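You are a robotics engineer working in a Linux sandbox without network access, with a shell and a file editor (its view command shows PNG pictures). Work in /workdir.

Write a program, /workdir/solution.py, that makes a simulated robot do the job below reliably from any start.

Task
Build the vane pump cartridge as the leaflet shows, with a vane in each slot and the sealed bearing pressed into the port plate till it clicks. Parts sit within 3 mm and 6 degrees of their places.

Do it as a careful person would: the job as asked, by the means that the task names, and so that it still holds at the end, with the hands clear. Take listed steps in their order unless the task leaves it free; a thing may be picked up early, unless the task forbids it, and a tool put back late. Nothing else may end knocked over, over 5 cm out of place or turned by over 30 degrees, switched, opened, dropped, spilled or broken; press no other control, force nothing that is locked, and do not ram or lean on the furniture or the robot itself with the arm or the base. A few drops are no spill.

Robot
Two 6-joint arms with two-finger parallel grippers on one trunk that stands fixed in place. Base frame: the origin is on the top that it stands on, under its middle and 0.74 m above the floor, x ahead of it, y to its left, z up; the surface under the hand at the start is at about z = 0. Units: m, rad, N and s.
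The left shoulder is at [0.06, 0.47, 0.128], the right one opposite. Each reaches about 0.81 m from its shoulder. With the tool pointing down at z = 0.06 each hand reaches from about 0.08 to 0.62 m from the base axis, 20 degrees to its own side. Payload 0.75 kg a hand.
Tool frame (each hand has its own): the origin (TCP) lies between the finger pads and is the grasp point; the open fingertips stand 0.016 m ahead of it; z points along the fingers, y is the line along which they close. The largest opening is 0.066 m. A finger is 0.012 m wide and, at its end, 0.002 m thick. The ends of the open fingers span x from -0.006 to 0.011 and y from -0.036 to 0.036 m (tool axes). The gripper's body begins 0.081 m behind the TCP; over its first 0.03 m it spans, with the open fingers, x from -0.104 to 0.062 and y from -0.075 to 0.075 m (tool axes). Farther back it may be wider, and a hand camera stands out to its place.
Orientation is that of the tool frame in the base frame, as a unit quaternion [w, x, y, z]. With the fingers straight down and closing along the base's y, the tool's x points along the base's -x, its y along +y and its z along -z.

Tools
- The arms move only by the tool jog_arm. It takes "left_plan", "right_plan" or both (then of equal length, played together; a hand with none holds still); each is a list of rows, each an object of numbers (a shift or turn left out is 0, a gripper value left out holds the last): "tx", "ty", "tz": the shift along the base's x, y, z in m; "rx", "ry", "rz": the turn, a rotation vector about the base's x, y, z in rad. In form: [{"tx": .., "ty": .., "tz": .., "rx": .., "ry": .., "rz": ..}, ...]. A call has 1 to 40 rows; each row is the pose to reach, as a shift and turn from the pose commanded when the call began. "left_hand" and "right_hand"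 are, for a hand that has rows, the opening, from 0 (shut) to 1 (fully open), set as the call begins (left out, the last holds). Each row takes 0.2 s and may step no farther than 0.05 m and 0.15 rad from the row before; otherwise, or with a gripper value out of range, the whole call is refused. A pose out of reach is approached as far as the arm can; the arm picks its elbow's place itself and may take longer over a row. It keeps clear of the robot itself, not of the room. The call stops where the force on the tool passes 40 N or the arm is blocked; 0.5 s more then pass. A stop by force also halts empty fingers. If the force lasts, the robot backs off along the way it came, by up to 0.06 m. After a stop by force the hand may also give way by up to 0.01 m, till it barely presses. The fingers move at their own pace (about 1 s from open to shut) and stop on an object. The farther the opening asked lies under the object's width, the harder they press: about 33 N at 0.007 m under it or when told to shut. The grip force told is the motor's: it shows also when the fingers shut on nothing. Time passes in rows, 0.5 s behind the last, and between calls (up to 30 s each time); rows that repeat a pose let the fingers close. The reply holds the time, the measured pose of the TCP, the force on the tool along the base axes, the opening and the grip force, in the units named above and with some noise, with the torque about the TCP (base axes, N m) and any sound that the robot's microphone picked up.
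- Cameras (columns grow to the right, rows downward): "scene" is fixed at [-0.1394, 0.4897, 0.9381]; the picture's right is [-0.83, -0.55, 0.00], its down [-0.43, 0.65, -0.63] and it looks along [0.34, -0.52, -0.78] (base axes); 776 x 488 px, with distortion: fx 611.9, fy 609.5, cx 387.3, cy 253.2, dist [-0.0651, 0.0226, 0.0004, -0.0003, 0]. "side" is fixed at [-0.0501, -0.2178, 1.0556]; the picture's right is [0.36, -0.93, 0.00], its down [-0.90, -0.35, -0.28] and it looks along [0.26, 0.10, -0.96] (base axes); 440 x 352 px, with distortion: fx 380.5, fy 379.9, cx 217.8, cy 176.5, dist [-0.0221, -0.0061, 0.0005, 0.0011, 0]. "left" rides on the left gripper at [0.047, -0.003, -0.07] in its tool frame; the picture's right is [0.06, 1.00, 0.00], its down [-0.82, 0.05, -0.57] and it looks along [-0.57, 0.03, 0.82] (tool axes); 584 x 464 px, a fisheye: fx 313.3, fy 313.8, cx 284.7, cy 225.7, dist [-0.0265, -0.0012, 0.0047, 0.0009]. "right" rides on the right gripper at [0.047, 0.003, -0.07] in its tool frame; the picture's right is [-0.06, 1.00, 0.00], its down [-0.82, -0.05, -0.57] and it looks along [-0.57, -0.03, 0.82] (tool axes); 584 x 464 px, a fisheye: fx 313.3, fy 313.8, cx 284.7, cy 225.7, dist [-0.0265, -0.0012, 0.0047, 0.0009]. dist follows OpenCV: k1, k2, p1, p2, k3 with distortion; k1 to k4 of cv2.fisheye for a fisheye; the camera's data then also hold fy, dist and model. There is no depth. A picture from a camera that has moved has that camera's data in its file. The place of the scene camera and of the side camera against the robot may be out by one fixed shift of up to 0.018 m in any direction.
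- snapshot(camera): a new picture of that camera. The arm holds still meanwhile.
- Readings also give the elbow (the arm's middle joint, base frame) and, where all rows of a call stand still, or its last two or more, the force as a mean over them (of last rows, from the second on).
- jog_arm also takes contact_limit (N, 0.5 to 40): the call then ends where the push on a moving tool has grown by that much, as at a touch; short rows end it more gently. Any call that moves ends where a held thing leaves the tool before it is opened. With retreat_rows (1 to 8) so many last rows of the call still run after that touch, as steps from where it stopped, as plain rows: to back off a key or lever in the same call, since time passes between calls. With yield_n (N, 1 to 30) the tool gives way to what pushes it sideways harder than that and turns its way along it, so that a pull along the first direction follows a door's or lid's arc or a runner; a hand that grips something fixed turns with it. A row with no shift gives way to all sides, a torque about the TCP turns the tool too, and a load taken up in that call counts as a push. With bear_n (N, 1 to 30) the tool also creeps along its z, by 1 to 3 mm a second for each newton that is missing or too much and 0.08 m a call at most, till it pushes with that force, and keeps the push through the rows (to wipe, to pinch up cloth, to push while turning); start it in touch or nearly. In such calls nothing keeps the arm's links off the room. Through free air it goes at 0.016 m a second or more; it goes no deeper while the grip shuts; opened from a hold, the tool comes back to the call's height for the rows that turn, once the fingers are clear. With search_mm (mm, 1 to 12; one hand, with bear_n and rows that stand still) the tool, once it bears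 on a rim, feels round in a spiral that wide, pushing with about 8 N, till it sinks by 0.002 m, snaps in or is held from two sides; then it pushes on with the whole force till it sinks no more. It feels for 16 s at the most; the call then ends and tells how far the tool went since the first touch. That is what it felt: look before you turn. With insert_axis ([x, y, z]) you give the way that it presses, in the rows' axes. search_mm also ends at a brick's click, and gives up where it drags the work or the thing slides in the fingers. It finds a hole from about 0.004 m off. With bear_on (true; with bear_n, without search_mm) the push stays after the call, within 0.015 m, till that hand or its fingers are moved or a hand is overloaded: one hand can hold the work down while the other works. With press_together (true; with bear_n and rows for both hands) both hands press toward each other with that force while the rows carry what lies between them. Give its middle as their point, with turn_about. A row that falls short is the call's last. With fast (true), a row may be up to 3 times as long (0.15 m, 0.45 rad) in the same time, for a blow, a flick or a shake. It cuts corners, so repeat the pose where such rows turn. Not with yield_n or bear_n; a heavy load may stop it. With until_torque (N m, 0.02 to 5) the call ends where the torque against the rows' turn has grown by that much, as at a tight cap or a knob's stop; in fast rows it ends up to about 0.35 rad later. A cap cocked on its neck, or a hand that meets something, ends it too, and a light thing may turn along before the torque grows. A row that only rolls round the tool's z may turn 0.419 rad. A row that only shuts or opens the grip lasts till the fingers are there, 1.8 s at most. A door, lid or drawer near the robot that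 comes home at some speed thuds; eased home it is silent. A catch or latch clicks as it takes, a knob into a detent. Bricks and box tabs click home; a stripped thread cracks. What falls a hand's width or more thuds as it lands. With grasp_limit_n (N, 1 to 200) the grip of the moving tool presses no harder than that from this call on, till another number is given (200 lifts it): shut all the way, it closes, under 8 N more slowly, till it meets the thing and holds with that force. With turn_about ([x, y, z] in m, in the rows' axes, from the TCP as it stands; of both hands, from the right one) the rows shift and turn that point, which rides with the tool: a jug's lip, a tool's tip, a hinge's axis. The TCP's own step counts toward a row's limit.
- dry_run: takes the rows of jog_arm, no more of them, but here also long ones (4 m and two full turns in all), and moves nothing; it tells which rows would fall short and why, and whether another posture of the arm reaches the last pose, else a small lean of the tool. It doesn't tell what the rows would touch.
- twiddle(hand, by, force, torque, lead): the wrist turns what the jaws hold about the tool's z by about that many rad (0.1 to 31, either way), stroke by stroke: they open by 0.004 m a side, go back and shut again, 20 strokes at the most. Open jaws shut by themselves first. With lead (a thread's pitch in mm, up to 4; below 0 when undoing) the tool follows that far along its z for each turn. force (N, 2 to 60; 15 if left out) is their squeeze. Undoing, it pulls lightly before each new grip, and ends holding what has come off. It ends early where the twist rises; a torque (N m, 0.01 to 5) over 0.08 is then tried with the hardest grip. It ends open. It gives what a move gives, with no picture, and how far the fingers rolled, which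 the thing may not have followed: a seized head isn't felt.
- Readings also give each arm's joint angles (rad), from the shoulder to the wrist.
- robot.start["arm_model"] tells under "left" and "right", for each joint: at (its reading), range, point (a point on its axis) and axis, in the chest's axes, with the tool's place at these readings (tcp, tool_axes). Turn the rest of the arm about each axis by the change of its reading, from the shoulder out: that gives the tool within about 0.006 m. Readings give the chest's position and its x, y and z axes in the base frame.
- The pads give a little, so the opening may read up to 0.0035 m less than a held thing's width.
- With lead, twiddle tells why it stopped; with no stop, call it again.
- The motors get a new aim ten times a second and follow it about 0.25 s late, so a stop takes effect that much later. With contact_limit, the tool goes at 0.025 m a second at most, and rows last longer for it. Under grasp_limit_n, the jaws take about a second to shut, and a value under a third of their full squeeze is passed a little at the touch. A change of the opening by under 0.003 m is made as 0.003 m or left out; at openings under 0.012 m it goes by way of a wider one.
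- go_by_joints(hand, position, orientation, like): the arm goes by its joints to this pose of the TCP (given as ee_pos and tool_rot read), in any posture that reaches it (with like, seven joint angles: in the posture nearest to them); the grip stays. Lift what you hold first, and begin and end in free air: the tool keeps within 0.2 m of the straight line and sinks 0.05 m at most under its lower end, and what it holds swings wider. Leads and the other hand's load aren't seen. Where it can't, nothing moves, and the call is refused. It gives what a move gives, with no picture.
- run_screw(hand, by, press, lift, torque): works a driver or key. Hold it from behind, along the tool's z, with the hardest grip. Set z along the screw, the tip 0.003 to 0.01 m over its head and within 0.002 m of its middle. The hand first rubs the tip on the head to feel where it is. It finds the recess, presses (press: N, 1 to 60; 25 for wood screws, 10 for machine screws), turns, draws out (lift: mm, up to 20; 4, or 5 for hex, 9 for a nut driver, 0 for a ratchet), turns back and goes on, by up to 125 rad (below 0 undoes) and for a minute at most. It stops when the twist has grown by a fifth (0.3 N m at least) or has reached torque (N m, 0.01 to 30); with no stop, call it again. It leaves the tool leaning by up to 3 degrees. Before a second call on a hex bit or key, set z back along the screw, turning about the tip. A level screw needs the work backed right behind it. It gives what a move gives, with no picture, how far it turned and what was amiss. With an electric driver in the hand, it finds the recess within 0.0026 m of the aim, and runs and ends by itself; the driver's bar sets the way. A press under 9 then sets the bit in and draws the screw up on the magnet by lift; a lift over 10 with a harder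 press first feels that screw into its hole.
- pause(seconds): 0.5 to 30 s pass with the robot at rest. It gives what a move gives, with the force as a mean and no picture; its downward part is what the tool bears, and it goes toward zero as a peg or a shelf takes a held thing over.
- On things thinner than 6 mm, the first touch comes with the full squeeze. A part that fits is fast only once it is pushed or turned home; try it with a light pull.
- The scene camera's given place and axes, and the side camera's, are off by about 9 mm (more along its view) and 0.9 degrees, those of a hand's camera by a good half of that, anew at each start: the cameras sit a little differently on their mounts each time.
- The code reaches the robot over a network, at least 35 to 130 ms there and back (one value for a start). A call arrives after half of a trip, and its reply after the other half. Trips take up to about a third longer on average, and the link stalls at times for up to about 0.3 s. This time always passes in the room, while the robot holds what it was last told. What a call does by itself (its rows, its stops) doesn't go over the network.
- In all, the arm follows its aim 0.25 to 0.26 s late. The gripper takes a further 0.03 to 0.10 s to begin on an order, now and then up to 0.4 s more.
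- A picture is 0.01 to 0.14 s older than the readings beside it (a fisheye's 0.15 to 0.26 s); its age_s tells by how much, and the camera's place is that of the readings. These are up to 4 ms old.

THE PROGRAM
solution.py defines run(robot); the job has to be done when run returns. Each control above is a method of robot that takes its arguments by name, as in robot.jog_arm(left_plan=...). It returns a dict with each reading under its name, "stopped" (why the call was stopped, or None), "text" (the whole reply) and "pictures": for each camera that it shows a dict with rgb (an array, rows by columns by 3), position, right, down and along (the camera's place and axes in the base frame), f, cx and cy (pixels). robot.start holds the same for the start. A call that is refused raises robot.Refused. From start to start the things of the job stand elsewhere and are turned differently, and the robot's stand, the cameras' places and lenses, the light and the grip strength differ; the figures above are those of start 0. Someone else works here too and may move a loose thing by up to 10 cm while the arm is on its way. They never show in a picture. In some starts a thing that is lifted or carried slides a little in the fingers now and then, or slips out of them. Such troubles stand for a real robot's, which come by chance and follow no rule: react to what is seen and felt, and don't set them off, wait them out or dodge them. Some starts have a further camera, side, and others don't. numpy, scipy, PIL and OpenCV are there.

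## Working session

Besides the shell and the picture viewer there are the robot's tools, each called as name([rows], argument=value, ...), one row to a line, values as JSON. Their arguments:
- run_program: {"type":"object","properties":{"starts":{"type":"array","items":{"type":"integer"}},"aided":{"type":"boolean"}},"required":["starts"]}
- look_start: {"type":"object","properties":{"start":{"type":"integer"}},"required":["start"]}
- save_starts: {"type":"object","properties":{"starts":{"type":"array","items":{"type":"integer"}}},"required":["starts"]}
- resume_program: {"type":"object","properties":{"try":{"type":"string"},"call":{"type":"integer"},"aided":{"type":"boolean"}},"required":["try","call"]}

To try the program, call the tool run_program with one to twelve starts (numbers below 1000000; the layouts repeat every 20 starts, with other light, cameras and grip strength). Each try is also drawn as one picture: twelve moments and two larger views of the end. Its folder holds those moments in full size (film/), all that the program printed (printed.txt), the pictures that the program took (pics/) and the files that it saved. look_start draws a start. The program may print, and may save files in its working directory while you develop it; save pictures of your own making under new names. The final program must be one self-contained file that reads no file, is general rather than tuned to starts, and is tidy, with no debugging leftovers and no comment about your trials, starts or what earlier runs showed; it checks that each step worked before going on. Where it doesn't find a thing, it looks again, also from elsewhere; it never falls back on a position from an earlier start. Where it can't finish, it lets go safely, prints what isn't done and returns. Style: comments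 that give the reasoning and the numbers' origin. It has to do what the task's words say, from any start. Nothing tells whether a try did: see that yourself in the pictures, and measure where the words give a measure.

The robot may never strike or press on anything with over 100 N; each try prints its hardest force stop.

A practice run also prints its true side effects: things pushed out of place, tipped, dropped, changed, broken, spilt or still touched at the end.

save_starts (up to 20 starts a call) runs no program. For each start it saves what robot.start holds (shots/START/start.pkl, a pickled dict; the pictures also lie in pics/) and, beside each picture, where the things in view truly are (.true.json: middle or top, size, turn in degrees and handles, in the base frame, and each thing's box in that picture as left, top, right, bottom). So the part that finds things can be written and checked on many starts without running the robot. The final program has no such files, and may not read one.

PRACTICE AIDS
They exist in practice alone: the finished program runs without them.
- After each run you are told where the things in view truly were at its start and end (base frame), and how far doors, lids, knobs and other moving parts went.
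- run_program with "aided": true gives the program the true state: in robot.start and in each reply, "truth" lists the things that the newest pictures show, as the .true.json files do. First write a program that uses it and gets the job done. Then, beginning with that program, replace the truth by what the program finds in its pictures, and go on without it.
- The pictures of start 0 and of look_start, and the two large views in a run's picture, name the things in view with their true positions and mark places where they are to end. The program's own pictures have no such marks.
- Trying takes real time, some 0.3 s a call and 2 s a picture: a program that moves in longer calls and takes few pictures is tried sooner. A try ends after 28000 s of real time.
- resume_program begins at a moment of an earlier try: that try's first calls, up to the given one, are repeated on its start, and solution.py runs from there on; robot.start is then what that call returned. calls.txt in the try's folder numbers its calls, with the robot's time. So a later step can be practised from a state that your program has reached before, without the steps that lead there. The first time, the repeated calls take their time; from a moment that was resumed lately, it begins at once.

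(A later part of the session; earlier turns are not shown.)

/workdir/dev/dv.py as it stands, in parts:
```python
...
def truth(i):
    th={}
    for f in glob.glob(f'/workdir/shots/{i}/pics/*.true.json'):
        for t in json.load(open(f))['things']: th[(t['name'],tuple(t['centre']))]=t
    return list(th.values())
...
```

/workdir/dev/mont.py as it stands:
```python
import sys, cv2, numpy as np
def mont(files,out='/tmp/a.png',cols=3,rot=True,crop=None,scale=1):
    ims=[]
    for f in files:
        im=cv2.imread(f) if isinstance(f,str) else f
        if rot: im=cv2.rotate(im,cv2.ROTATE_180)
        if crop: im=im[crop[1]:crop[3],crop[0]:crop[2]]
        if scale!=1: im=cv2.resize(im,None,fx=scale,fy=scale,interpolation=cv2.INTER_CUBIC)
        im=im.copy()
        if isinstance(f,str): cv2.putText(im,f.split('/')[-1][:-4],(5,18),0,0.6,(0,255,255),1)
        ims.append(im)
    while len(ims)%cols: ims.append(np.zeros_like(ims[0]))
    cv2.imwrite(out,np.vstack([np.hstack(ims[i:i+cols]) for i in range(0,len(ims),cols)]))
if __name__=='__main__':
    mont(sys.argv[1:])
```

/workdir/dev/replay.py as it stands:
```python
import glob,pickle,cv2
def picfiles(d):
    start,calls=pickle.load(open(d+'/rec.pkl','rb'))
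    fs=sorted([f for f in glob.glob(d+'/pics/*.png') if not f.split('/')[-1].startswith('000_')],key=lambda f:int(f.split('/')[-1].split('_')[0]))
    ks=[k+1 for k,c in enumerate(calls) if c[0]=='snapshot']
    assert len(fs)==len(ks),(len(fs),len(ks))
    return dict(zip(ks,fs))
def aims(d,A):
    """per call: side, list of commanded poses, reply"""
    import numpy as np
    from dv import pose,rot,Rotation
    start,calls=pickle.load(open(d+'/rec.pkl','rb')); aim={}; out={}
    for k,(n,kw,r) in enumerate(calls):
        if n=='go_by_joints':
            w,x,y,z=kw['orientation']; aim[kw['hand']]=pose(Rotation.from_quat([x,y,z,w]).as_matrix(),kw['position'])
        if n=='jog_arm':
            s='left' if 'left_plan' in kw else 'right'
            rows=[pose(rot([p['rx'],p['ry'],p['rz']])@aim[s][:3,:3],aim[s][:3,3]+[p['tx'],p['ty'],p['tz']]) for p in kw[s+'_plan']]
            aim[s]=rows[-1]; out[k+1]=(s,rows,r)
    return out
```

```bash
cd /workdir; ls runs; ls runs/013_start0 | head -30; cat runs/013_start0/log.txt | cut -c1-170 | head -330
```

```text
002_start0
003_start0
004_start0
005_start0
006_start0
007_start0
008_start0
009_start0
009_start3
009_start5
009_start6
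009_start9
010_start13
010_start17
010_start19
010_start2
010_start7
010_start8
011_start0
011_start25
012_start0
013_start0
calls.txt
film
film.png
log.txt
pics
printed.txt
rec.pkl
shown.pkl
solution.py
[3] mount True [ 56.64   8.17 -77.7 ]
[6] mount True [ 55.67   0.86 -74.78]
[14]     0.62 merit 1.35 [224.89   4.05   0.  ] ['0.87', '0.85', '0.83']
[14]     0.36 merit 0.12 [ 515.14 -211.02    0.  ] ['0.51', '0.44', '0.37']
[14]     0.32 merit -0.32 [ 350.53 -195.4     0.  ] ['0.36', '0.34', '0.29', '0.28']
[31]     0.75 merit 1.26 [242.54  -6.67   0.  ] ['0.83', '0.82', '0.81']
[31]     0.29 merit 1.26 [254.4   22.84   0.  ] ['0.83', '0.82', '0.81']
[31]     0.27 merit -0.04 [ 348.59 -137.63    0.  ] ['0.36']
[39] calibrated 14 rms 1.17 prior 9.6
[39] leaflet 12.528871595859528 [ 0.47 -0.08  0.  ] -3.0
[39]     0.85 merit 2.25 [ 166.67 -190.38    0.  ] ['0.98', '0.98', '0.97', '0.92']
[39]     0.68 merit 2.25 [ 178.67 -169.38    0.  ] ['0.98', '0.98', '0.97', '0.92']
[39]     0.39 merit -0.20 [449.09 -50.67   0.  ] ['0.40', '0.39', '0.39', '0.23']
[39] vane rack ['0.98', '0.98', '0.97', '0.92']
[39]     0.90 merit 1.57 [269.77 286.22   0.  ] ['0.97', '0.96', '0.84']
[39]     0.43 merit -0.34 [ 363.18 -176.82    0.  ] ['0.35', '0.34', '0.31', '0.27']
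[39]     0.38 merit -0.26 [158.77 188.72   0.  ] ['0.39', '0.35', '0.33', '0.27']
[39] rotor block ['0.97', '0.96', '0.84']
[39]     0.60 merit 1.79 [ 363.18 -175.32    0.  ] ['0.87', '0.86', '0.84', '0.82']
[39]     0.34 merit 0.11 [160.62 191.98   0.  ] ['0.49', '0.43', '0.39', '0.39']
[39]     0.28 merit -0.20 [154.27 169.22   0.  ] ['0.41', '0.40', '0.34', '0.25']
[39] port plate ['0.87', '0.86', '0.84', '0.82']
[39]     0.63 merit 2.01 [160.62 188.98   0.  ] ['0.95', '0.94', '0.90', '0.82']
[39]     0.33 merit 1.20 [177.12 206.98   0.  ] ['0.84', '0.78', '0.73', '0.46']
[39]     0.31 merit 0.65 [156.59 166.83   0.  ] ['0.64', '0.63', '0.58', '0.39']
[39] cam ring ['0.95', '0.94', '0.90', '0.82']
[39]     0.26 merit 1.17 [393.12 188.98   0.  ] ['0.77', '0.73', '0.67', '0.60']
[39]     0.14 merit -0.82 [ 329.4  -144.78    0.  ] ['0.26', '0.20', '0.16', '0.15']
[39]     0.13 merit -0.53 [ 214.09 -158.15    0.  ] ['0.36', '0.29', '0.24', '0.18']
[39]     0.20 merit -0.04 [405.12 170.98   2.8 ] ['0.54', '0.37', '0.35', '0.30']
[39]     0.17 merit -1.02 [ 278.59 -120.65    2.8 ] ['0.30', '0.12', '0.11', '0.06']
[39]     0.16 merit -0.72 [263.56 214.88   2.8 ] ['0.48', '0.15', '0.14', '0.12']
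[39] rotor ['0.77', '0.73', '0.67', '0.60']
[39]     0.81 merit 1.29 [ 349.09 -375.65    0.  ] ['0.93', '0.93', '0.63']
[39]     0.33 merit -0.09 [178.27  73.22   0.  ] ['0.56', '0.50', '0.44', '0.00']
[39]     0.32 merit -0.37 [-49.33 -37.38   0.  ] ['0.31', '0.12']
[39] bearing ['0.93', '0.93', '0.63']
[39] calibrated 29 rms 1.10 prior 11.1
[39] mast [0. 0. 0. 0. 0. 0.]
[39] fixture [ 237.09   -0.06    0.     -0.     -0.   -179.69]
[39] leaflet [470. -80.   0.   0.   0.  -3.]
[39] vane rack [ 167.31 -191.14    0.      0.      0.     60.13]
[39] rotor block [270.55 286.57   0.     0.     0.     0.19]
[39] port plate [ 362.83 -176.98    0.      0.      0.    154.55]
[39] cam ring [160.6  188.86   0.     0.     0.    -2.29]
[39] rotor [394.   186.29   0.07   0.     0.    44.42]
[39] bearing [ 348.81 -375.57   -3.39    0.      0.     -0.16]
[39] === direct cam ring left lean 0 cost 0.4
[42]   sight cam ring 1 score 0.82 n 244 [ 1.08 -0.47 -0.98 -0.16 -0.22  0.2 ] tilt 0.3
[44]   sight cam ring 1 score 0.59 n 163 [ 1.03 -0.16  3.95 -0.45 -0.16  0.97] tilt 0.7
[44]  pick off [  2.06  -1.15 -17.31   0.14  -0.09   1.1 ]
[46]   sight cam ring 1 score 0.61 n 163 [-0.14 -0.11  0.37  0.03  0.58  0.21] tilt 0.6
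[46]  pick off [ 0.31 -0.32  0.98 -0.05  0.04  0.16]
[47]  closed 11.2 33.5 [1.0, -1.1, 3.8]
[49]  lifted 11.2 [2.3, -0.5, -10.3]
[50]   held cam ring score 0.66 n 142 [ 0.17 -0.8   0.52 -0.27  0.27 -0.43] w 11.2
[53]   held cam ring score 0.75 n 142 [ 0.34 -0.05 -0.04  0.06 -0.37 -0.32] w 11.2
[53]   sight fixture 1 score 0.59 n 444 [-0.3   1.08  0.69  0.07  0.38  0.13] tilt 0.4
[55]   held cam ring score 0.80 n 142 [-0.77  0.02 -3.9   0.26  2.74  0.04] w 11.2
[55]   sight fixture 1 score 0.66 n 267 [ 0.23 -0.96  0.27  0.17 -0.48 -0.16] tilt 0.3
[55]  seat off [ 0.1   0.44 -9.09 -0.68  3.01  0.18]
[57]   held cam ring score 0.79 n 143 [-0.3  -0.07  0.12 -0.02  0.45  0.21] w 11.2
[57]   sight fixture 1 score 0.69 n 271 [-0.12  0.03  0.5   0.04 -0.33 -0.19] tilt 0.5
[57]  seat off [ 1.2  -0.26 -0.81 -0.02  0.91  0.23]
[59]   held cam ring score 0.76 n 143 [-0.    0.04  0.01 -0.11 -0.02  0.16] w 11.2
[59]   sight fixture 1 score 0.70 n 265 [ 0.44 -0.35  0.19 -0.09  0.02 -0.06] tilt 0.5
[59]  seat off [-0.87  0.42 -0.99 -0.22 -0.07  0.44]
[61]   held cam ring score 0.75 n 143 [-0.27 -0.09  0.1  -0.    0.38  0.09] w 11.2
[61]   sight fixture 1 score 0.64 n 282 [-0.24  0.41  0.16  0.07  0.11 -0.01] tilt 0.4
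[61]  seat off [ 0.59 -0.68  1.52  0.17  0.33  0.1 ]
[63]   held cam ring score 0.74 n 143 [ 0.12  0.03 -0.05 -0.04 -0.2   0.03] w 11.2
[63]   sight fixture 1 score 0.65 n 268 [-0.52 -0.41 -0.2   0.09 -0.   -0.17] tilt 0.5
[63]  seat off [-0.86  0.12 -1.28 -0.4  -0.23  0.17]
[65]   held cam ring score 0.73 n 143 [-0.14 -0.03  0.02  0.03  0.23 -0.04] w 11.2
[65]   sight fixture 1 score 0.63 n 283 [ 0.41  0.01  0.01 -0.08 -0.05  0.11] tilt 0.4
[65]  seat off [ 0.59 -0.79  0.96  0.29  0.31 -0.42]
[67]   held cam ring score 0.78 n 143 [ 0.14  0.03 -0.07  0.02 -0.2  -0.11] w 11.2
[67]   sight fixture 1 score 0.69 n 274 [-0.06  0.1   0.17  0.03 -0.02  0.05] tilt 0.5
[67]  seat off [-0.21  0.19 -0.21  0.05 -0.22 -0.02]
[68]   sink 8 short 2.9 side [-1.89 -0.05] [0.5, -1.8, 4.8]
[69]   sink 4 short -3.2 side [-0.38 -0.05] [0.4, -0.4, -0.5]
[71]   sink 30.792983393832422 short 4.8 side [ 0.16 -0.46] [1.2, -1.5, 8.7]
[71]  at [ 1.73  0.6   1.56  0.2  -0.45 -0.01]
[76]   sight fixture 1 score 0.64 n 249 [-0.07 -0.02 -0.11  0.03  0.05 -0.41] tilt 0.5
[76]   sight cam ring 1 score 0.65 n 184 [ 0.96  0.3   0.26 -0.84  0.93  1.37] tilt 0.8
[76]  seated [ 0.99  0.35  0.37 -0.87  0.88  1.78]
[76] === direct rotor left lean 0 cost 0.0
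[79]   sight rotor 1 score 0.84 n 256 [ 0.6   3.79  2.26 -0.01  0.06 -0.38] tilt 0.1
[81]   sight rotor 1 score 0.69 n 230 [ 0.   -0.43  2.44 -0.16 -0.32  0.02] tilt 0.3
[81]  pick off [ -0.27  -0.99 -17.8    0.16   0.15   0.07]
[83]   sight rotor 1 score 0.66 n 215 [ 0.15  0.25  0.65 -0.28  0.26  0.21] tilt 0.4
[83]  pick off [-0.51  0.66  0.2  -0.19 -0.17  0.12]
[84]  closed 11.5 33.1 [0.3, 0.5, 4.5]
[86]  lifted 11.5 [1.4, 0.8, -9.8]
[87]   held rotor score 0.67 n 158 [ 0.74 -0.31  0.41  1.11 -0.    0.14] w 11.5
[89]   held rotor score 0.71 n 157 [ 0.07  0.15  0.8  -0.6   0.06 -0.54] w 11.5
[89]   sight fixture 2 score 0.64 n 467 [-0.64  0.4  -1.99  0.12  0.73  0.73] tilt 0.6
[91]   held rotor score 0.78 n 157 [ 0.26 -0.27  0.26 -0.49 -0.39  0.16] w 11.5
[91]   sight fixture 2 score 0.67 n 390 [ 0.11 -0.27  0.84  0.12 -0.18  0.12] tilt 0.6
[91]  seat off [ 1.23 -2.05 -3.64 -0.9  -0.16  0.  ]
[93]   held rotor score 0.77 n 157 [ 0.2   0.05  0.21  0.03 -0.2   0.07] w 11.5
[93]   sight fixture 2 score 0.65 n 379 [ 0.19 -0.73  0.14 -0.09 -0.15  0.38] tilt 0.5
[93]  seat off [ 1.42  1.3  -0.68  0.08 -0.13 -0.31]
[95]   held rotor score 0.74 n 157 [-0.17  0.04 -0.12  0.04  0.22 -0.19] w 11.5
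[95]   sight fixture 2 score 0.68 n 382 [-0.02  0.1   0.27 -0.04  0.05 -0.15] tilt 0.5
[95]  seat off [-0.48 -1.49 -2.27  0.12  0.15  0.07]
[97]   held rotor score 0.78 n 157 [ 0.02 -0.06 -0.07 -0.01 -0.06  0.12] w 11.5
[97]   sight fixture 2 score 0.67 n 380 [-0.02  0.36 -0.1   0.03  0.06 -0.  ] tilt 0.5
[97]  seat off [ 0.44  1.19  1.66  0.21 -0.27 -0.06]
[99]   held rotor score 0.74 n 157 [ 0.03  0.04  0.05  0.04 -0.03 -0.1 ] w 11.5
[99]   sight fixture 2 score 0.65 n 383 [-0.14 -0.32 -0.05  0.03  0.01 -0.09] tilt 0.6
[99]  seat off [ 0.42 -0.31  0.36 -0.4  -0.04 -0.06]
[100]   sink 8 short -0.4 side [ 0.62 -0.33] [0.6, -0.4, 0.1]
[101]   sink 4 short 1.1 side [ 0.11 -0.11] [1.6, -1.1, 0.6]
[103]   sink 18.357434109048455 short 3.8 side [-0.77 -0.48] [3.8, -7.2, 9.3]
[103]  at [ 0.71  0.57  1.49 -0.07  0.13 -0.23]
[108]   sight fixture 2 score 0.65 n 465 [-0.14  0.28 -0.42 -0.01  0.05 -0.19] tilt 0.6
[108]   sight rotor 1 score 0.82 n 248 [-0.22 -0.15 -0.57 -0.82  0.95 -0.43] tilt 0.9
[108]  seated [-0.28 -0.45 -0.16 -0.84  0.9  -0.23]
[108] === direct vane right lean -10 cost 2.2
[112]   sight vane rack 7 score 0.77 n 649 [ 1.35  3.06  4.29 -0.74 -0.2   0.17] tilt 0.8
[112]   sight vane 1 score 0.74 n 73 [ 0.99 -0.12  1.35  0.01 -0.84 -0.26] tilt 0.2
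[114]   sight vane 1 score 0.59 n 71 [ 0.38 -0.32 -0.36  1.07 -0.07  0.32] tilt 0.9
[114]  pick off [ -3.23   0.33 -20.63  -0.12   0.23   0.41]
[116]   sight vane 1 score 0.59 n 73 [ 0.88 -0.19  0.58  0.04  0.17 -0.11] tilt 0.9
[116]  pick off [-0.6  -1.25  1.14 -0.16 -0.08 -0.21]
[118]   sight vane 1 score 0.60 n 73 [ 0.63 -0.46  0.48 -0.23 -0.03 -0.42] tilt 0.7
[118]  pick off [ 0.13  0.28  0.53  0.04  0.07 -0.78]
[119]  closed 4.0 33.3 [-1.5, 0.6, 2.8]
[121]  lifted 4.0 [0.8, -0.6, -5.7]
[122]   held vane score 0.85 n 43 [ 0.17 -0.23  0.24  0.87  0.16 -0.59] w 4.0
[124]   held vane score 0.82 n 40 [-1.06  0.    1.09  0.11  0.42 -0.03] w 4.0
[124]   sight fixture 3 score 0.69 n 737 [ 0.73 -0.12 -1.26 -0.38  0.48 -0.26] tilt 0.7
[124]   sight rotor 1 score 0.79 n 220 [ 0.53  0.11  0.02  0.08 -0.57  0.23] tilt 0.0
[126]   held vane score 0.45 n 38 [ 0.27 -0.13  0.33  0.13 -0.22  0.19] w 4.0
[126]   sight fixture 3 score 0.62 n 575 [ 0.52  0.7   0.78  0.36 -0.23 -0.08] tilt 0.7
[126]   sight rotor 1 score 0.58 n 132 [-0.18  0.02  0.03 -0.18  0.34 -1.01] tilt 0.0
[126]  seat off [-0.51  0.15  1.12  0.3  -0.31  1.46]
[128]   held vane score 0.61 n 38 [0.17 0.07 0.19 1.05 0.01 0.5 ] w 4.0
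[128]   sight fixture 3 score 0.62 n 514 [ 0.79 -0.29  1.1  -0.23 -0.46  0.21] tilt 0.3
[128]   sight rotor 1 score 0.61 n 103 [-0.05  0.56 -0.07  0.39  0.29  0.27] tilt 0.0
[128]  seat off [-1.33 -1.79  0.59  0.92  0.33  0.37]
[130]   held vane score 0.33 n 43 [-0.19 -1.34  0.12 -0.06 -0.03 -0.06] w 4.0
[130]   sight fixture 3 score 0.64 n 482 [-0.14  0.24  0.22  0.13 -0.07  0.02] tilt 0.4
[130]   sight rotor 1 score 0.51 n 97 [-0.06  0.17  0.02 -0.06  0.13  0.21] tilt 0.0
[130]  seat off [ 0.48 -1.19 -0.46 -0.26 -0.14 -0.5 ]
[132]   held vane score 0.36 n 46 [ 2.34  0.96 -0.33 -0.14 -0.36  0.19] w 4.0
[132]   sight fixture 3 score 0.66 n 523 [ 0.02  0.15 -0.1  -0.05  0.14 -0.05] tilt 0.3
[132]   sight rotor 1 score 0.63 n 116 [ 0.11 -0.01 -0.03 -0.   -0.12 -0.81] tilt 0.0
[132]  seat off [ 0.82  3.14  0.6  -0.08 -0.02  0.91]
[134]   held vane score 0.58 n 41 [-0.82  0.31  0.7   0.43 -0.01  0.18] w 4.0
[134]   sight fixture 3 score 0.62 n 520 [ 0.13 -0.48  0.14 -0.12 -0.14  0.02] tilt 0.1
[134]   sight rotor 1 score 0.56 n 109 [-0.23 -0.05  0.04  0.16  0.02  0.6 ] tilt 0.0
[134]  seat off [-0.14 -1.63  1.78  0.52  0.   -0.1 ]
[136]   held vane score 0.44 n 49 [-0.06 -1.28  0.07 -0.18  0.07  0.28] w 4.0
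[136]   sight fixture 3 score 0.63 n 504 [-0.01  0.27 -0.04  0.07 -0.05 -0.01] tilt 0.0
[136]   sight rotor 1 score 0.53 n 103 [-0.04 -0.08  0.02 -0.03  0.09 -0.02] tilt 0.0
[136]  seat off [ 0.54 -1.21  1.09 -0.32 -0.28  0.26]
[138]   held vane score 0.33 n 48 [ 1.62  0.89 -1.05 -1.89  0.64  0.2 ] w 4.0
[138]   sight fixture 3 score 0.63 n 549 [-0.02 -0.04 -0.09  0.03  0.16 -0.02] tilt 0.0
[138]   sight rotor 1 score 0.60 n 123 [ 0.06 -0.19 -0.   -0.09 -0.1  -0.37] tilt 0.0
[138]  seat off [-0.02  2.5   1.48 -1.56  1.42  0.41]
[140]   held vane score 0.49 n 53 [ 1.01 -0.58 -0.56  2.17  0.17  0.46] w 4.0
[140]   sight fixture 3 score 0.62 n 542 [-0.13  0.09 -0.1  -0.02 -0.09  0.09] tilt 0.0
[140]   sight rotor 1 score 0.53 n 117 [-0.04  0.07 -0.02  0.04  0.04  0.21] tilt 0.0
[140]  seat off [-0.69 -1.78  0.91  2.03  0.43  0.15]
[141]   sink 8 short 7.9 side [-0.1  0.1] [1.1, -0.1, 19.4]
[142]   sink 4 short 4.1 side [0.75 1.09] [0.5, 0.7, 23.3]
[143]  at [-2.44 -0.49 28.11  2.58  1.65  0.04]
[148]   sight fixture 3 score 0.64 n 699 [-0.69 -0.04 -1.15  0.22  0.5  -0.13] tilt 0.7
[148]   sight vane 1 score 0.32 n 52 [-0.28  0.96  1.88 -0.43 -0.12 -1.07] tilt 0.0
[148]  seated [ 0.21 -0.22  1.06 -0.5   0.22  0.13]
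[148] === direct vane right lean -15 cost 2.3
[151]   sight vane rack 6 score 0.78 n 579 [-0.41  0.06  0.36  0.42 -0.04  0.24] tilt 0.4
[151]   sight vane 1 score 0.71 n 73 [ 1.37 -0.24  1.55 -0.03 -0.38 -0.41] tilt 0.3
[153]   sight vane 1 score 0.53 n 73 [ 0.64 -0.21 -0.03  0.59 -0.01  0.14] tilt 0.3
[153]  pick off [ -5.02   0.26 -19.88  -0.13   0.24   0.01]
[155]   sight vane 1 score 0.63 n 70 [ 0.27 -0.24 -0.47 -0.02 -0.11 -0.66] tilt 0.4
[155]  pick off [ 0.94 -0.05 -0.85 -0.39  0.07 -0.79]
[156]  closed 4.0 32.5 [0.6, -1.4, 3.9]
[158]  lifted 4.0 [0.4, -0.2, -6.2]
[159]   held vane score 0.80 n 41 [-0.62 -0.2   0.94 -0.02  0.1  -0.26] w 4.0
[161]   held vane score 0.76 n 44 [ 1.15  0.01 -0.17  0.14  0.37  0.05] w 4.0
[161]   sight fixture 4 score 0.62 n 733 [-0.39 -0.03 -0.68 -0.08 -0.34 -0.41] tilt 0.5
[161]   sight rotor 1 score 0.74 n 194 [ 0.08 -0.48 -0.09 -0.17 -0.07  1.02] tilt 0.0
[163]   held vane score 0.83 n 46 [ 0.13  0.11 -0.24 -0.    0.82 -1.68] w 4.0
[163]   sight fixture 4 score 0.51 n 627 [ 0.31 -0.18  0.08 -0.46 -0.41  0.03] tilt 0.0
[163]   sight rotor 1 score 0.41 n 142 [ 0.18  0.03 -0.08  0.59  0.14 -1.18] tilt 0.0
[163]  seat off [-0.02 -4.26  4.36 -2.27 -0.13 -2.91]
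[165]   held vane score 0.60 n 46 [-0.12 -0.13  0.43  0.13  0.06  0.88] w 4.0
[165]   sight fixture 4 score 0.44 n 665 [-0.17 -0.16 -2.25 -0.05 -0.22  0.19] tilt 0.0
[165]   sight rotor 1 score 0.22 n 151 [ 0.12 -0.02 -0.01 -0.01 -0.   -1.35] tilt 0.0
[165]  seat off [-5.32 -3.75 19.84 -6.87 -2.84 -4.67]
[167]   held vane score 0.76 n 45 [0.18 0.02 0.39 1.02 0.08 0.36] w 4.0
[167]   sight fixture 4 score 0.43 n 656 [-0.25 -0.13 -1.85  0.04 -0.37  0.36] tilt 0.0
[167]   sight rotor 1 score 0.21 n 138 [ 0.15 -0.4  -0.03 -0.    0.   -1.24] tilt 0.0
[167]  seat off [-3.6  -3.67 18.85 -5.58 -3.11 -5.16]
[169]   held vane score 0.72 n 44 [0.19 0.   0.16 0.23 0.1  0.02] w 4.0
[169]   sight fixture 4 score 0.45 n 657 [ 0.   -0.25 -2.11  0.15 -0.48  0.19] tilt 0.0
[169]   sight rotor 1 score 0.25 n 143 [ 0.28 -0.29 -0.05 -0.    0.   -1.43] tilt 0.0
[169]  seat off [-5.37 -3.58 19.9  -6.83 -2.6  -6.31]
[171]   held vane score 0.65 n 45 [ 0.07 -0.01  0.09 -0.03  0.09 -0.06] w 4.0
[171]   sight fixture 4 score 0.46 n 659 [ 0.06 -0.07 -2.18  0.24 -0.54  0.13] tilt 0.0
[171]   sight rotor 1 score 0.27 n 143 [ 0.42 -0.14 -0.07 -0.    0.01 -1.35] tilt 0.0
[171]  seat off [-4.98 -2.93 21.58 -6.79 -2.98 -6.04]
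[173]   held vane score 0.75 n 45 [ 0.03  0.03  0.06 -0.6   0.26 -0.34] w 4.0
[173]   sight fixture 4 score 0.44 n 660 [-0.07 -0.17 -2.21  0.25 -0.51  0.32] tilt 0.0
[173]   sight rotor 1 score 0.24 n 144 [ 0.33 -0.15 -0.05 -0.    0.   -1.23] tilt 0.0
[173]  seat off [-5.49 -3.   20.93 -7.5  -2.44 -6.15]
[175]   held vane score 0.63 n 45 [ 0.11  0.02  0.19  0.53  0.02 -0.1 ] w 4.0
[175]   sight fixture 4 score 0.43 n 653 [-0.06 -0.12 -1.86  0.14 -0.45  0.42] tilt 0.0
[175]   sight rotor 1 score 0.24 n 136 [ 0.39 -0.26 -0.07 -0.    0.01 -1.53] tilt 0.0
[175]  seat off [-4.73 -3.74 18.6  -6.31 -2.84 -5.99]
[177]   held vane score 0.62 n 44 [ 0.16 -0.09  0.2   0.11  0.09  0.83] w 4.0
[177]   sight fixture 4 score 0.45 n 665 [-0.23  0.07 -2.22  0.21 -0.48  0.16] tilt 0.0
[177]   sight rotor 1 score 0.24 n 144 [ 0.11  0.03 -0.   -0.01 -0.   -0.83] tilt 0.0
[177]  seat off [-5.28 -3.46 21.76 -6.55 -2.96 -4.67]
[178]   sink 8 short -2.6 side [-1.59  1.21] [-0.7, -1.1, 3.0]
[179]   sink 4 short 0.8 side [0.05 0.2 ] [-0.4, 1.1, 4.4]
[181]   sink 24.76121347035027 short 20.4 side [-0.68  2.18] [-3.0, -3.9, 23.5]
[181]  at [-9.14 -5.95 34.3  -8.4  -1.38 -4.78]
[186]   sight fixture 4 score 0.44 n 729 [-1.23 -0.1  -1.27 -0.29  0.54 -0.08] tilt 0.4
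[186]   sight vane 1 score 0.28 n 38 [ 0.23 -0.35 -0.64  0.08  0.07 -2.72] tilt 0.0
[186]  seated [0. 0. 0. 0. 0. 0.]
[186] === direct vane right lean -10 cost 1.6
[189]   sight vane rack 5 score 0.79 n 512 [-2.1  -0.92  0.09  0.03  0.13 -0.06] tilt 0.3
[189]   sight vane 1 score 0.66 n 70 [ 0.73 -0.12  0.57  0.05 -0.39 -0.36] tilt 0.1
[191]   sight vane 1 score 0.55 n 70 [ 0.55 -0.57 -0.22  0.49 -0.03  0.44] tilt 0.4
[191]  pick off [ -3.04   0.06 -20.59   0.04  -0.02   0.4 ]
[193]   sight vane 1 score 0.67 n 70 [ 0.77 -0.06  0.37  0.34  0.11 -0.39] tilt 0.8
[193]  pick off [ 0.42 -0.28 -0.46 -0.26  0.28 -0.74]
[194]  closed 4.0 33.3 [1.7, 1.0, 5.6]
[196]  lifted 4.0 [0.9, -1.1, -5.8]
[197]   held vane score 0.87 n 44 [ 0.13  0.08  0.22  0.42 -0.11 -0.33] w 4.0
[199]   held vane score 0.85 n 40 [-0.72 -0.03  1.16 -0.05  0.48  0.14] w 4.0
[199]   sight fixture 5 score 0.57 n 964 [ 0.09  1.18 -5.69  0.14  0.13  0.01] tilt 0.2
[199]   sight rotor 1 score 0.27 n 246 [ 0.72  0.44 -0.   -0.21 -0.03 -2.75] tilt 0.0
[201]   held vane score 0.60 n 44 [ 1.05  0.07 -0.52  0.84  0.41 -0.09] w 4.0
[201]   sight fixture 5 score 0.46 n 805 [-0.03  1.19 -0.36 -0.53 -0.25  0.23] tilt 0.0
[201]   sight rotor 1 score 0.28 n 175 [ 0.48  0.03 -0.05 -0.2  -0.03  1.64] tilt 0.0
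[201]  seat off [-26.48  -0.59  68.12   6.04 -12.37  -4.88]
[203]   held vane score 0.59 n 44 [ 0.44  0.05  0.22  0.56 -0.33  0.31] w 4.0
[203]   sight fixture 5 score 0.49 n 743 [ 0.03  1.44 -0.72 -0.44 -0.23  0.38] tilt 0.0
[203]   sight rotor 1 score 0.26 n 151 [-0.46 -0.42  0.   -0.18 -0.07  0.12] tilt 0.0
[203]  seat off [-34.41  -3.08  70.8    4.37 -13.47  -6.81]
[205]   held vane score 0.70 n 39 [-0.93  0.    1.1  -0.02 -0.74  0.1 ] w 4.0
[205]   sight fixture 5 score 0.47 n 740 [-0.1   1.22 -0.72 -0.45 -0.21  0.3 ] tilt 0.0
[205]   sight rotor 1 score 0.28 n 153 [-0.15  0.01 -0.02 -0.2  -0.05  2.27] tilt 0.0
[205]  seat off [-35.53  -3.04  70.94   3.65 -13.66  -6.74]
[207]   held vane score 0.72 n 38 [0.05 0.03 0.23 0.15 0.1  0.19] w 4.0
[207]   sight fixture 5 score 0.48 n 705 [-0.03  0.9  -0.55 -0.81 -0.05  0.64] tilt 0.0
[207]   sight rotor 1 score 0.27 n 141 [ 0.39 -0.41 -0.08 -0.19 -0.04  2.82] tilt 0.0
[207]  seat off [-30.24  -3.73  67.14   3.87 -12.72  -7.54]
[209]   held vane score 0.63 n 39 [ 0.12 -0.03  0.09  0.18 -0.01  0.01] w 4.0
[209]   sight fixture 5 score 0.43 n 709 [ 0.02  0.73 -1.16 -0.12  0.59  0.2 ] tilt 0.0
[209]   sight rotor 1 score 0.28 n 142 [-0.28 -0.05 -0.   -0.19 -0.06  1.63] tilt 0.0
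[209]  seat off [-26.34  -3.76  66.95   3.89 -13.16  -7.74]
[211]   held vane score 0.59 n 39 [ 0.05 -0.11  0.11 -0.24  0.09  0.03] w 4.0
[211]   sight fixture 5 score 0.44 n 703 [-0.04  1.07 -0.28 -0.62 -0.25  0.28] tilt 0.0
[211]   sight rotor 1 score 0.29 n 142 [-0.07 -0.39 -0.05 -0.19 -0.05  2.08] tilt 0.0
[211]  seat off [-31.31  -5.37  64.8    3.1  -12.72  -7.65]
[213]   held vane score 0.69 n 40 [ 0.08  0.11  0.04  0.2  -0.09 -0.04] w 4.0
[213]   sight fixture 5 score 0.49 n 701 [-0.06  1.24 -0.39 -0.59 -0.39  0.39] tilt 0.0
[213]   sight rotor 1 score 0.29 n 144 [-0.09 -0.21 -0.03 -0.19 -0.05  2.07] tilt 0.0
[213]  seat off [-29.29  -3.12  65.56   3.89 -12.77  -7.49]
[215]   held vane score 0.68 n 38 [ 0.02  0.    0.26 -0.14  0.11  0.09] w 4.0
[215]   sight fixture 5 score 0.46 n 717 [-0.02  0.96 -0.18 -0.67 -0.22  0.27] tilt 0.0
[215]   sight rotor 1 score 0.26 n 143 [-0.06 -0.35 -0.03 -0.19 -0.05  1.81] tilt 0.0
[215]  seat off [-32.02  -5.07  69.86   3.46 -12.85  -8.39]
[216]   sink 8 short -2.0 side [0.07 0.24] [4.4, 12.1, 3.5]
[217]   sink 4 short -2.0 side [-0.41 -0.45] [5.2, 12.3, 2.4]
[219]   sink 72.85792622787643 short 35.0 side [-5.45  6.77] [-0.9, -0.8, 32.8]
[219]  at [-25.91 -11.43  46.38   0.26 -14.27  -6.15]
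[224]   sight fixture 5 score 0.46 n 599 [-0.23  1.    2.1  -0.5  -0.55  0.37] tilt 0.8
[224]   sight vane 1 score 0.09 n 30 [ 1.75  0.19 -3.06 -0.1  -0.01 -2.27] tilt 0.0
[224]  seated [ 0.  0.  0. -0.  0.  0.]
[224] === direct vane right lean -15 cost 1.8
[227]   sight vane rack 4 score 0.79 n 442 [-1.35 -0.44 -0.07  0.06  0.19 -0.03] tilt 0.2
[227]   sight vane 1 score 0.74 n 73 [ 1.54 -0.48  1.51 -0.4  -0.29 -1.46] tilt 0.3
[229]   sight vane 1 score 0.56 n 70 [ 0.95 -0.26 -0.45  0.42  0.02  0.85] tilt 0.1
[229]  pick off [ -4.28   0.32 -21.28   0.01   0.08   0.57]
[231]   sight vane 1 score 0.56 n 73 [ 0.11 -0.11  0.27  0.12 -0.   -0.19] tilt 0.2
[231]  pick off [-1.13  0.29 -0.56 -0.04 -0.16  0.01]
[233]   sight vane 1 score 0.55 n 73 [ 0.67  0.09  0.44 -0.06  0.02  0.03] tilt 0.2
[233]  pick off [-0.09 -0.88  1.94 -0.01  0.32  0.13]
[235]   sight vane 1 score 0.57 n 73 [ 0.26 -0.2   0.14  0.29 -0.01 -0.22] tilt 0.5
[235]  pick off [-0.8  -0.42  0.67  0.06 -0.43 -0.2 ]
[236]  closed 4.0 32.5 [-0.1, -0.5, 4.7]
[238]  lifted 4.0 [0.3, -0.9, -5.7]
[239]   held vane score 0.68 n 54 [ 1.27  0.28 -1.25  1.62  0.39 -1.49] w 4.0
[241] NOTE jog_arm None [('right hand out of reach, approached as far as the arm can', 'row 10 (row 10: joint 5 at its end (1 is at the shoulder); short by 0.029 m and 0.
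[243]   held vane score 0.56 n 57 [ 0.52  0.01 -0.46 -0.1   0.09 -0.31] w 4.0
[243]   sight fixture 6 score 0.65 n 860 [ 2.72 -7.23 -2.4   0.03  0.9   0.38] tilt 0.8
[243]   sight rotor 1 score 0.53 n 209 [ 1.44 -1.01 -0.03 -0.62 -0.8  -1.53] tilt 0.0
[244] NOTE jog_arm None [('right hand out of reach, approached as far as the arm can', 'row 15 (row 15: joint 5 at its end (1 is at the shoulder); short by 0.005 m and 0.
[246]   held vane score 0.56 n 58 [-0.2   0.03 -0.42  0.09  0.39 -0.  ] w 4.0
[246]   sight fixture 6 score 0.34 n 1079 [ 1.56 -1.62  0.2  -0.46 -0.1  -0.54] tilt 0.0
[246]   sight rotor 1 score 0.24 n 257 [-0.02  0.95  0.06 -0.05 -0.06 -8.2 ] tilt 0.0
[246]  seat off [ 284.79 -100.81  197.18   -4.26   13.38   17.45]
[247] NOTE jog_arm None [('right hand out of reach, approached as far as the arm can', 'row 16 (row 16: joint 5 at its end (1 is at the shoulder); short by 0.034 m and 0.
[249]   held vane score 0.70 n 51 [-1.29 -0.04  1.39 -0.19 -0.77 -0.02] w 4.0
[249]   sight fixture 6 score 0.36 n 1078 [ 1.84 -1.34  0.01 -0.61 -0.39 -0.27] tilt 0.0
[249]   sight rotor 1 score 0.24 n 257 [ 0.23  1.62  0.11 -0.06 -0.05 -6.33] tilt 0.0
[249]  seat off [ 312.49 -101.06  227.75   -5.53   12.85   18.19]
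[250] NOTE jog_arm None [('right hand out of reach, approached as far as the arm can', 'row 16 (row 16: joint 5 at its end (1 is at the shoulder); short by 0.026 m and 0.
[252]   held vane score 0.95 n 48 [-0.68 -0.06  0.62 -0.23  1.17  0.34] w 4.0
[252]   sight fixture 6 score 0.35 n 1074 [ 2.37 -0.26 -0.55  0.11  0.18 -0.29] tilt 0.0
[252]   sight rotor 1 score 0.25 n 257 [ 0.12  1.36  0.07 -0.06 -0.05 -6.95] tilt 0.0
[252]  seat off [ 327.61 -112.67  232.02   -5.61   15.74   19.75]
[253] NOTE jog_arm None [('right hand out of reach, approached as far as the arm can', 'row 16 (row 16: joint 5 at its end (1 is at the shoulder); short by 0.026 m and 0.
[255]   held vane score 0.92 n 48 [ 0.24 -0.01  0.45  0.03  0.27  0.03] w 4.0
[255]   sight fixture 6 score 0.30 n 1076 [ 1.3  -0.    1.17 -0.11 -0.01  0.25] tilt 0.0
[255]   sight rotor 1 score 0.25 n 256 [ 1.03  0.42 -0.18 -0.04 -0.04 -7.3 ] tilt 0.0
[255]  seat off [ 322.89 -112.31  232.54   -6.05   15.48   19.74]
[256] NOTE jog_arm None [('right hand out of reach, approached as far as the arm can', 'row 16 (row 16: joint 5 at its end (1 is at the shoulder); short by 0.026 m and 0.
[258]   held vane score 0.92 n 48 [ 0.22 -0.01  0.34  0.    0.25 -0.07] w 4.0
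[258]   sight fixture 6 score 0.27 n 1076 [ 1.34  0.42  0.2   0.4  -0.25  0.21] tilt 0.0
[258]   sight rotor 1 score 0.30 n 256 [ 0.79 -0.24 -0.2  -0.04 -0.03 -6.51] tilt 0.0
[258]  seat off [ 324.04 -113.28  229.9    -6.41   15.51   19.71]
[259] NOTE jog_arm None [('right hand out of reach, approached as far as the arm can', 'row 16 (row 16: joint 5 at its end (1 is at the shoulder); short by 0.027 m and 0.
[261]   held vane score 0.92 n 51 [-0.32  0.01 -0.28  0.18  2.57  0.07] w 4.0
[261]   sight fixture 6 score 0.34 n 1074 [ 1.58 -0.96  1.11 -0.51 -0.11 -0.11] tilt 0.0
[261]   sight rotor 1 score 0.27 n 256 [ 1.23  0.44 -0.22 -0.04 -0.03 -7.27] tilt 0.0
[261]  seat off [ 315.6  -112.4   228.5    -7.12   17.97   19.41]
[262] NOTE jog_arm None [('right hand out of reach, approached as far as the arm can', 'row 16 (row 16: joint 5 at its end (1 is at the shoulder); short by 0.029 m and 0.
[264]   held vane score 0.93 n 50 [ 0.08 -0.01  0.32  0.04  0.75  0.07] w 4.0
[264]   sight fixture 6 score 0.35 n 1082 [ 2.11 -1.18  0.63 -0.54 -0.29 -0.04] tilt 0.0
[264]   sight rotor 1 score 0.24 n 255 [ 1.46  0.23 -0.28 -0.04 -0.03 -6.85] tilt 0.0
[264]  seat off [ 301.79 -104.61  224.11   -8.12   15.76   18.81]
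[265] NOTE jog_arm None [('right hand out of reach, approached as far as the arm can', 'row 16 (row 16: joint 5 at its end (1 is at the shoulder); short by 0.026 m and 0.
```

View /workdir/start0/pics/000_scene.png

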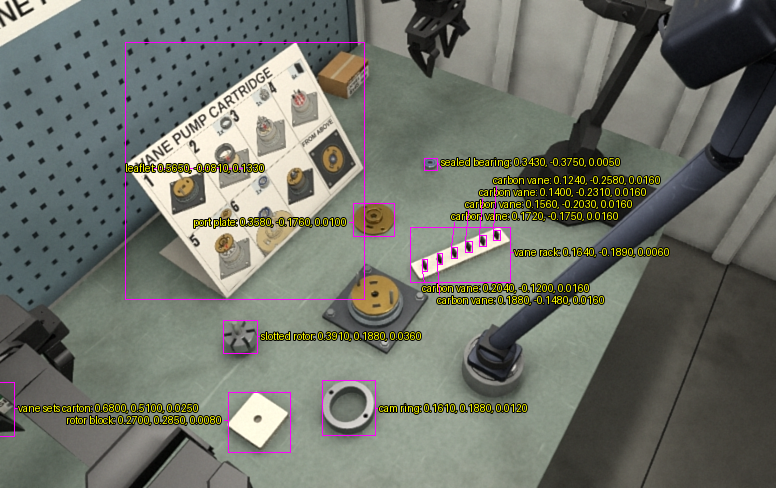

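```bash
cd /workdir/dev; python3 see.py 013 118,122,124,126,128,140 2.2 105 3; cp /tmp/a.png /tmp/b.png; python3 see.py 013 118,122,124,126,128,140 2.2 105 3 raw
```

```text
(no output)
```

View /tmp/a.png

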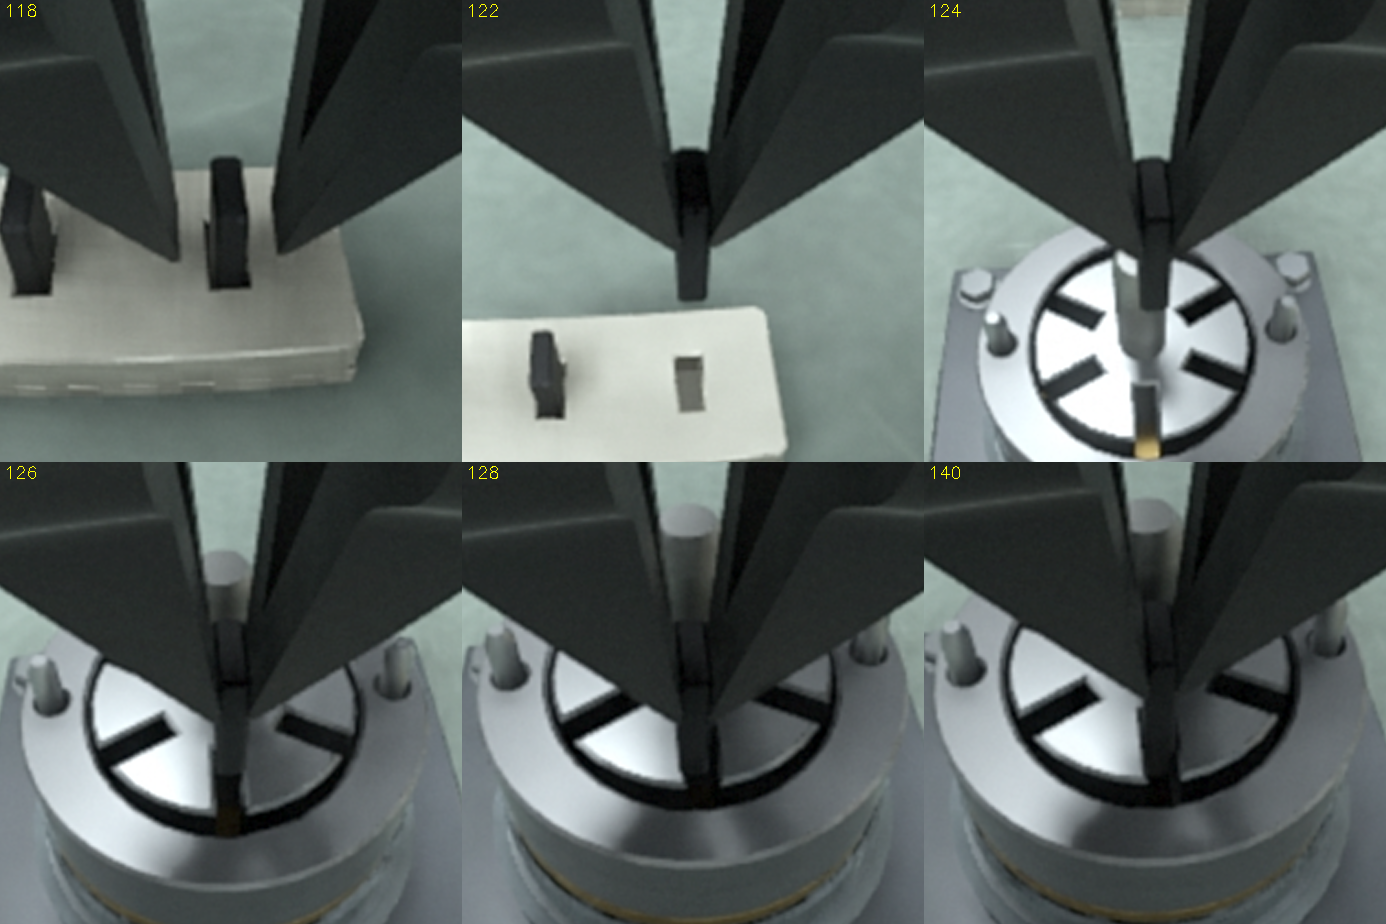

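```bash
cd /workdir/dev; python3 -c "
from dv import *
for t in truth(0): print({k:v for k,v in t.items() if k!='box'})
" | cut -c1-220 | sort | uniq | head -20; ls ../runs/003_start0/*.pkl | xargs -n1 basename | tr '\n' ' '; ls ../runs/005_start0/*.pkl | xargs -n1 basename | tr '\n' ' '; cat t28.py; cat ../runs/013_start0/printed.txt | tail -5 | cut -c1-600
```

```text
{'name': 'cam ring', 'centre': [0.161, 0.188, 0.012], 'size': [0.084, 0.084, 0.024], 'yaw': 87.0, 'tilt': 0, 'foot_top_z': [0.0, 0.024]}
{'name': 'carbon vane', 'centre': [0.124, -0.258, 0.016], 'size': [0.014, 0.005, 0.024], 'yaw': -30.0, 'tilt': 0, 'foot_top_z': [0.004, 0.028]}
{'name': 'carbon vane', 'centre': [0.14, -0.231, 0.016], 'size': [0.014, 0.005, 0.024], 'yaw': -30.0, 'tilt': 0, 'foot_top_z': [0.004, 0.028]}
{'name': 'carbon vane', 'centre': [0.156, -0.203, 0.016], 'size': [0.014, 0.005, 0.024], 'yaw': -30.0, 'tilt': 0, 'foot_top_z': [0.004, 0.028]}
{'name': 'carbon vane', 'centre': [0.172, -0.175, 0.016], 'size': [0.014, 0.005, 0.024], 'yaw': -30.0, 'tilt': 0, 'foot_top_z': [0.004, 0.028]}
{'name': 'carbon vane', 'centre': [0.188, -0.148, 0.016], 'size': [0.014, 0.005, 0.024], 'yaw': -30.0, 'tilt': 0, 'foot_top_z': [0.004, 0.028]}
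{'name': 'carbon vane', 'centre': [0.204, -0.12, 0.016], 'size': [0.014, 0.005, 0.024], 'yaw': -30.0, 'tilt': 0, 'foot_top_z': [0.004, 0.028]}
{'name': 'leaflet', 'centre': [0.565, -0.081, 0.133], 'size': [0.42, 0.193, 0.265], 'yaw': -92.0, 'tilt': 0, 'foot_top_z': [0.0, 0.265]}
{'name': 'port plate', 'centre': [0.358, -0.176, 0.01], 'size': [0.084, 0.084, 0.019], 'yaw': 64.0, 'tilt': 0, 'foot_top_z': [0.0, 0.019]}
{'name': 'rotor block', 'centre': [0.27, 0.285, 0.008], 'size': [0.07, 0.07, 0.016], 'yaw': -90.0, 'tilt': 0, 'foot_top_z': [0.0, 0.016]}
{'name': 'sealed bearing', 'centre': [0.343, -0.375, 0.005], 'size': [0.028, 0.028, 0.01], 'yaw': -66.0, 'tilt': 0, 'foot_top_z': [0.0, 0.01]}
{'name': 'slotted rotor', 'centre': [0.391, 0.188, 0.036], 'size': [0.054, 0.054, 0.072], 'yaw': 44.0, 'tilt': 0, 'foot_top_z': [0.0, 0.072]}
{'name': 'vane rack', 'centre': [0.164, -0.189, 0.006], 'size': [0.2, 0.04, 0.012], 'yaw': -120.0, 'tilt': 0, 'foot_top_z': [0.0, 0.012]}
{'name': 'vane sets carton', 'centre': [0.68, 0.51, 0.025], 'size': [0.11, 0.08, 0.05], 'yaw': -94.0, 'tilt': 0, 'foot_top_z': [0.0, 0.05]}
bear0.pkl bear1.pkl bear2.pkl fing0.pkl fing1.pkl fing2.pkl fing3.pkl fing4.pkl fixL0.pkl fixL1.pkl fixL2.pkl fixL3.pkl fixL4.pkl fixL5.pkl fixL6.pkl fixL7.pkl fixL8.pkl fixL9.pkl fixR0.pkl fixR1.pkl fixR10.pkl fixR11.pkl fixR12.pkl fixR2.pkl fixR3.pkl fixR4.pkl fixR5.pkl fixR6.pkl fixR7.pkl fixR8.pkl fixR9.pkl port0.pkl port1.pkl port2.pkl port3.pkl port4.pkl port5.pkl ring0.pkl ring1.pkl ring2.pkl ring3.pkl rot0.pkl rot1.pkl rot2.pkl rot3.pkl rot4.pkl vane0.pkl vane1.pkl vane2.pkl vane3.pkl vane4.pkl vane5.pkl cal_left0.pkl cal_left1.pkl cal_left2.pkl cal_left3.pkl cal_left4.pkl cal_left5.pkl cal_left6.pkl cal_left7.pkl cal_left8.pkl cal_left9.pkl cal_right0.pkl cal_right1.pkl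 cal_right2.pkl cal_right3.pkl cal_right4.pkl cal_right5.pkl cal_right6.pkl cal_right7.pkl cal_right8.pkl cal_right9.pkl leaf0.pkl leaf1.pkl leaf2.pkl part_left00.pkl part_left01.pkl part_left10.pkl part_left11.pkl part_left20.pkl part_left21.pkl part_right00.pkl part_right01.pkl part_right10.pkl part_right11.pkl part_right20.pkl part_right21.pkl from dv import *
from replay import *
R0.start=start(0); A={s:Arm(R0,s) for s in ('left','right')}
o=aims('../runs/013_start0',A)
for k in [54,56,58,60,62,64,66,90,92,94,96,98,125,127,129,131,133,135,137,139]:
    s,rows,r=o[k]; a=A[s]; a.reply=r; qc=a.backward(rows[-1])
    print(k,len(rows),'cmd',np.round(qc/DEG,2),'cmd-read',(qc-a.q)/DEG,(rows[-1]-a.read_pose())[:3,3]/MM)
s,rows,r=o[96]
for T in rows: print(A[s].backward(T)/DEG)
    u, s, vh = gufunc(a, signature=signature)
               ~~~~~~^^^^^^^^^^^^^^^^^^^^^^^^
    raise LinAlgError("SVD did not converge")
numpy.linalg.LinAlgError: SVD did not converge
```

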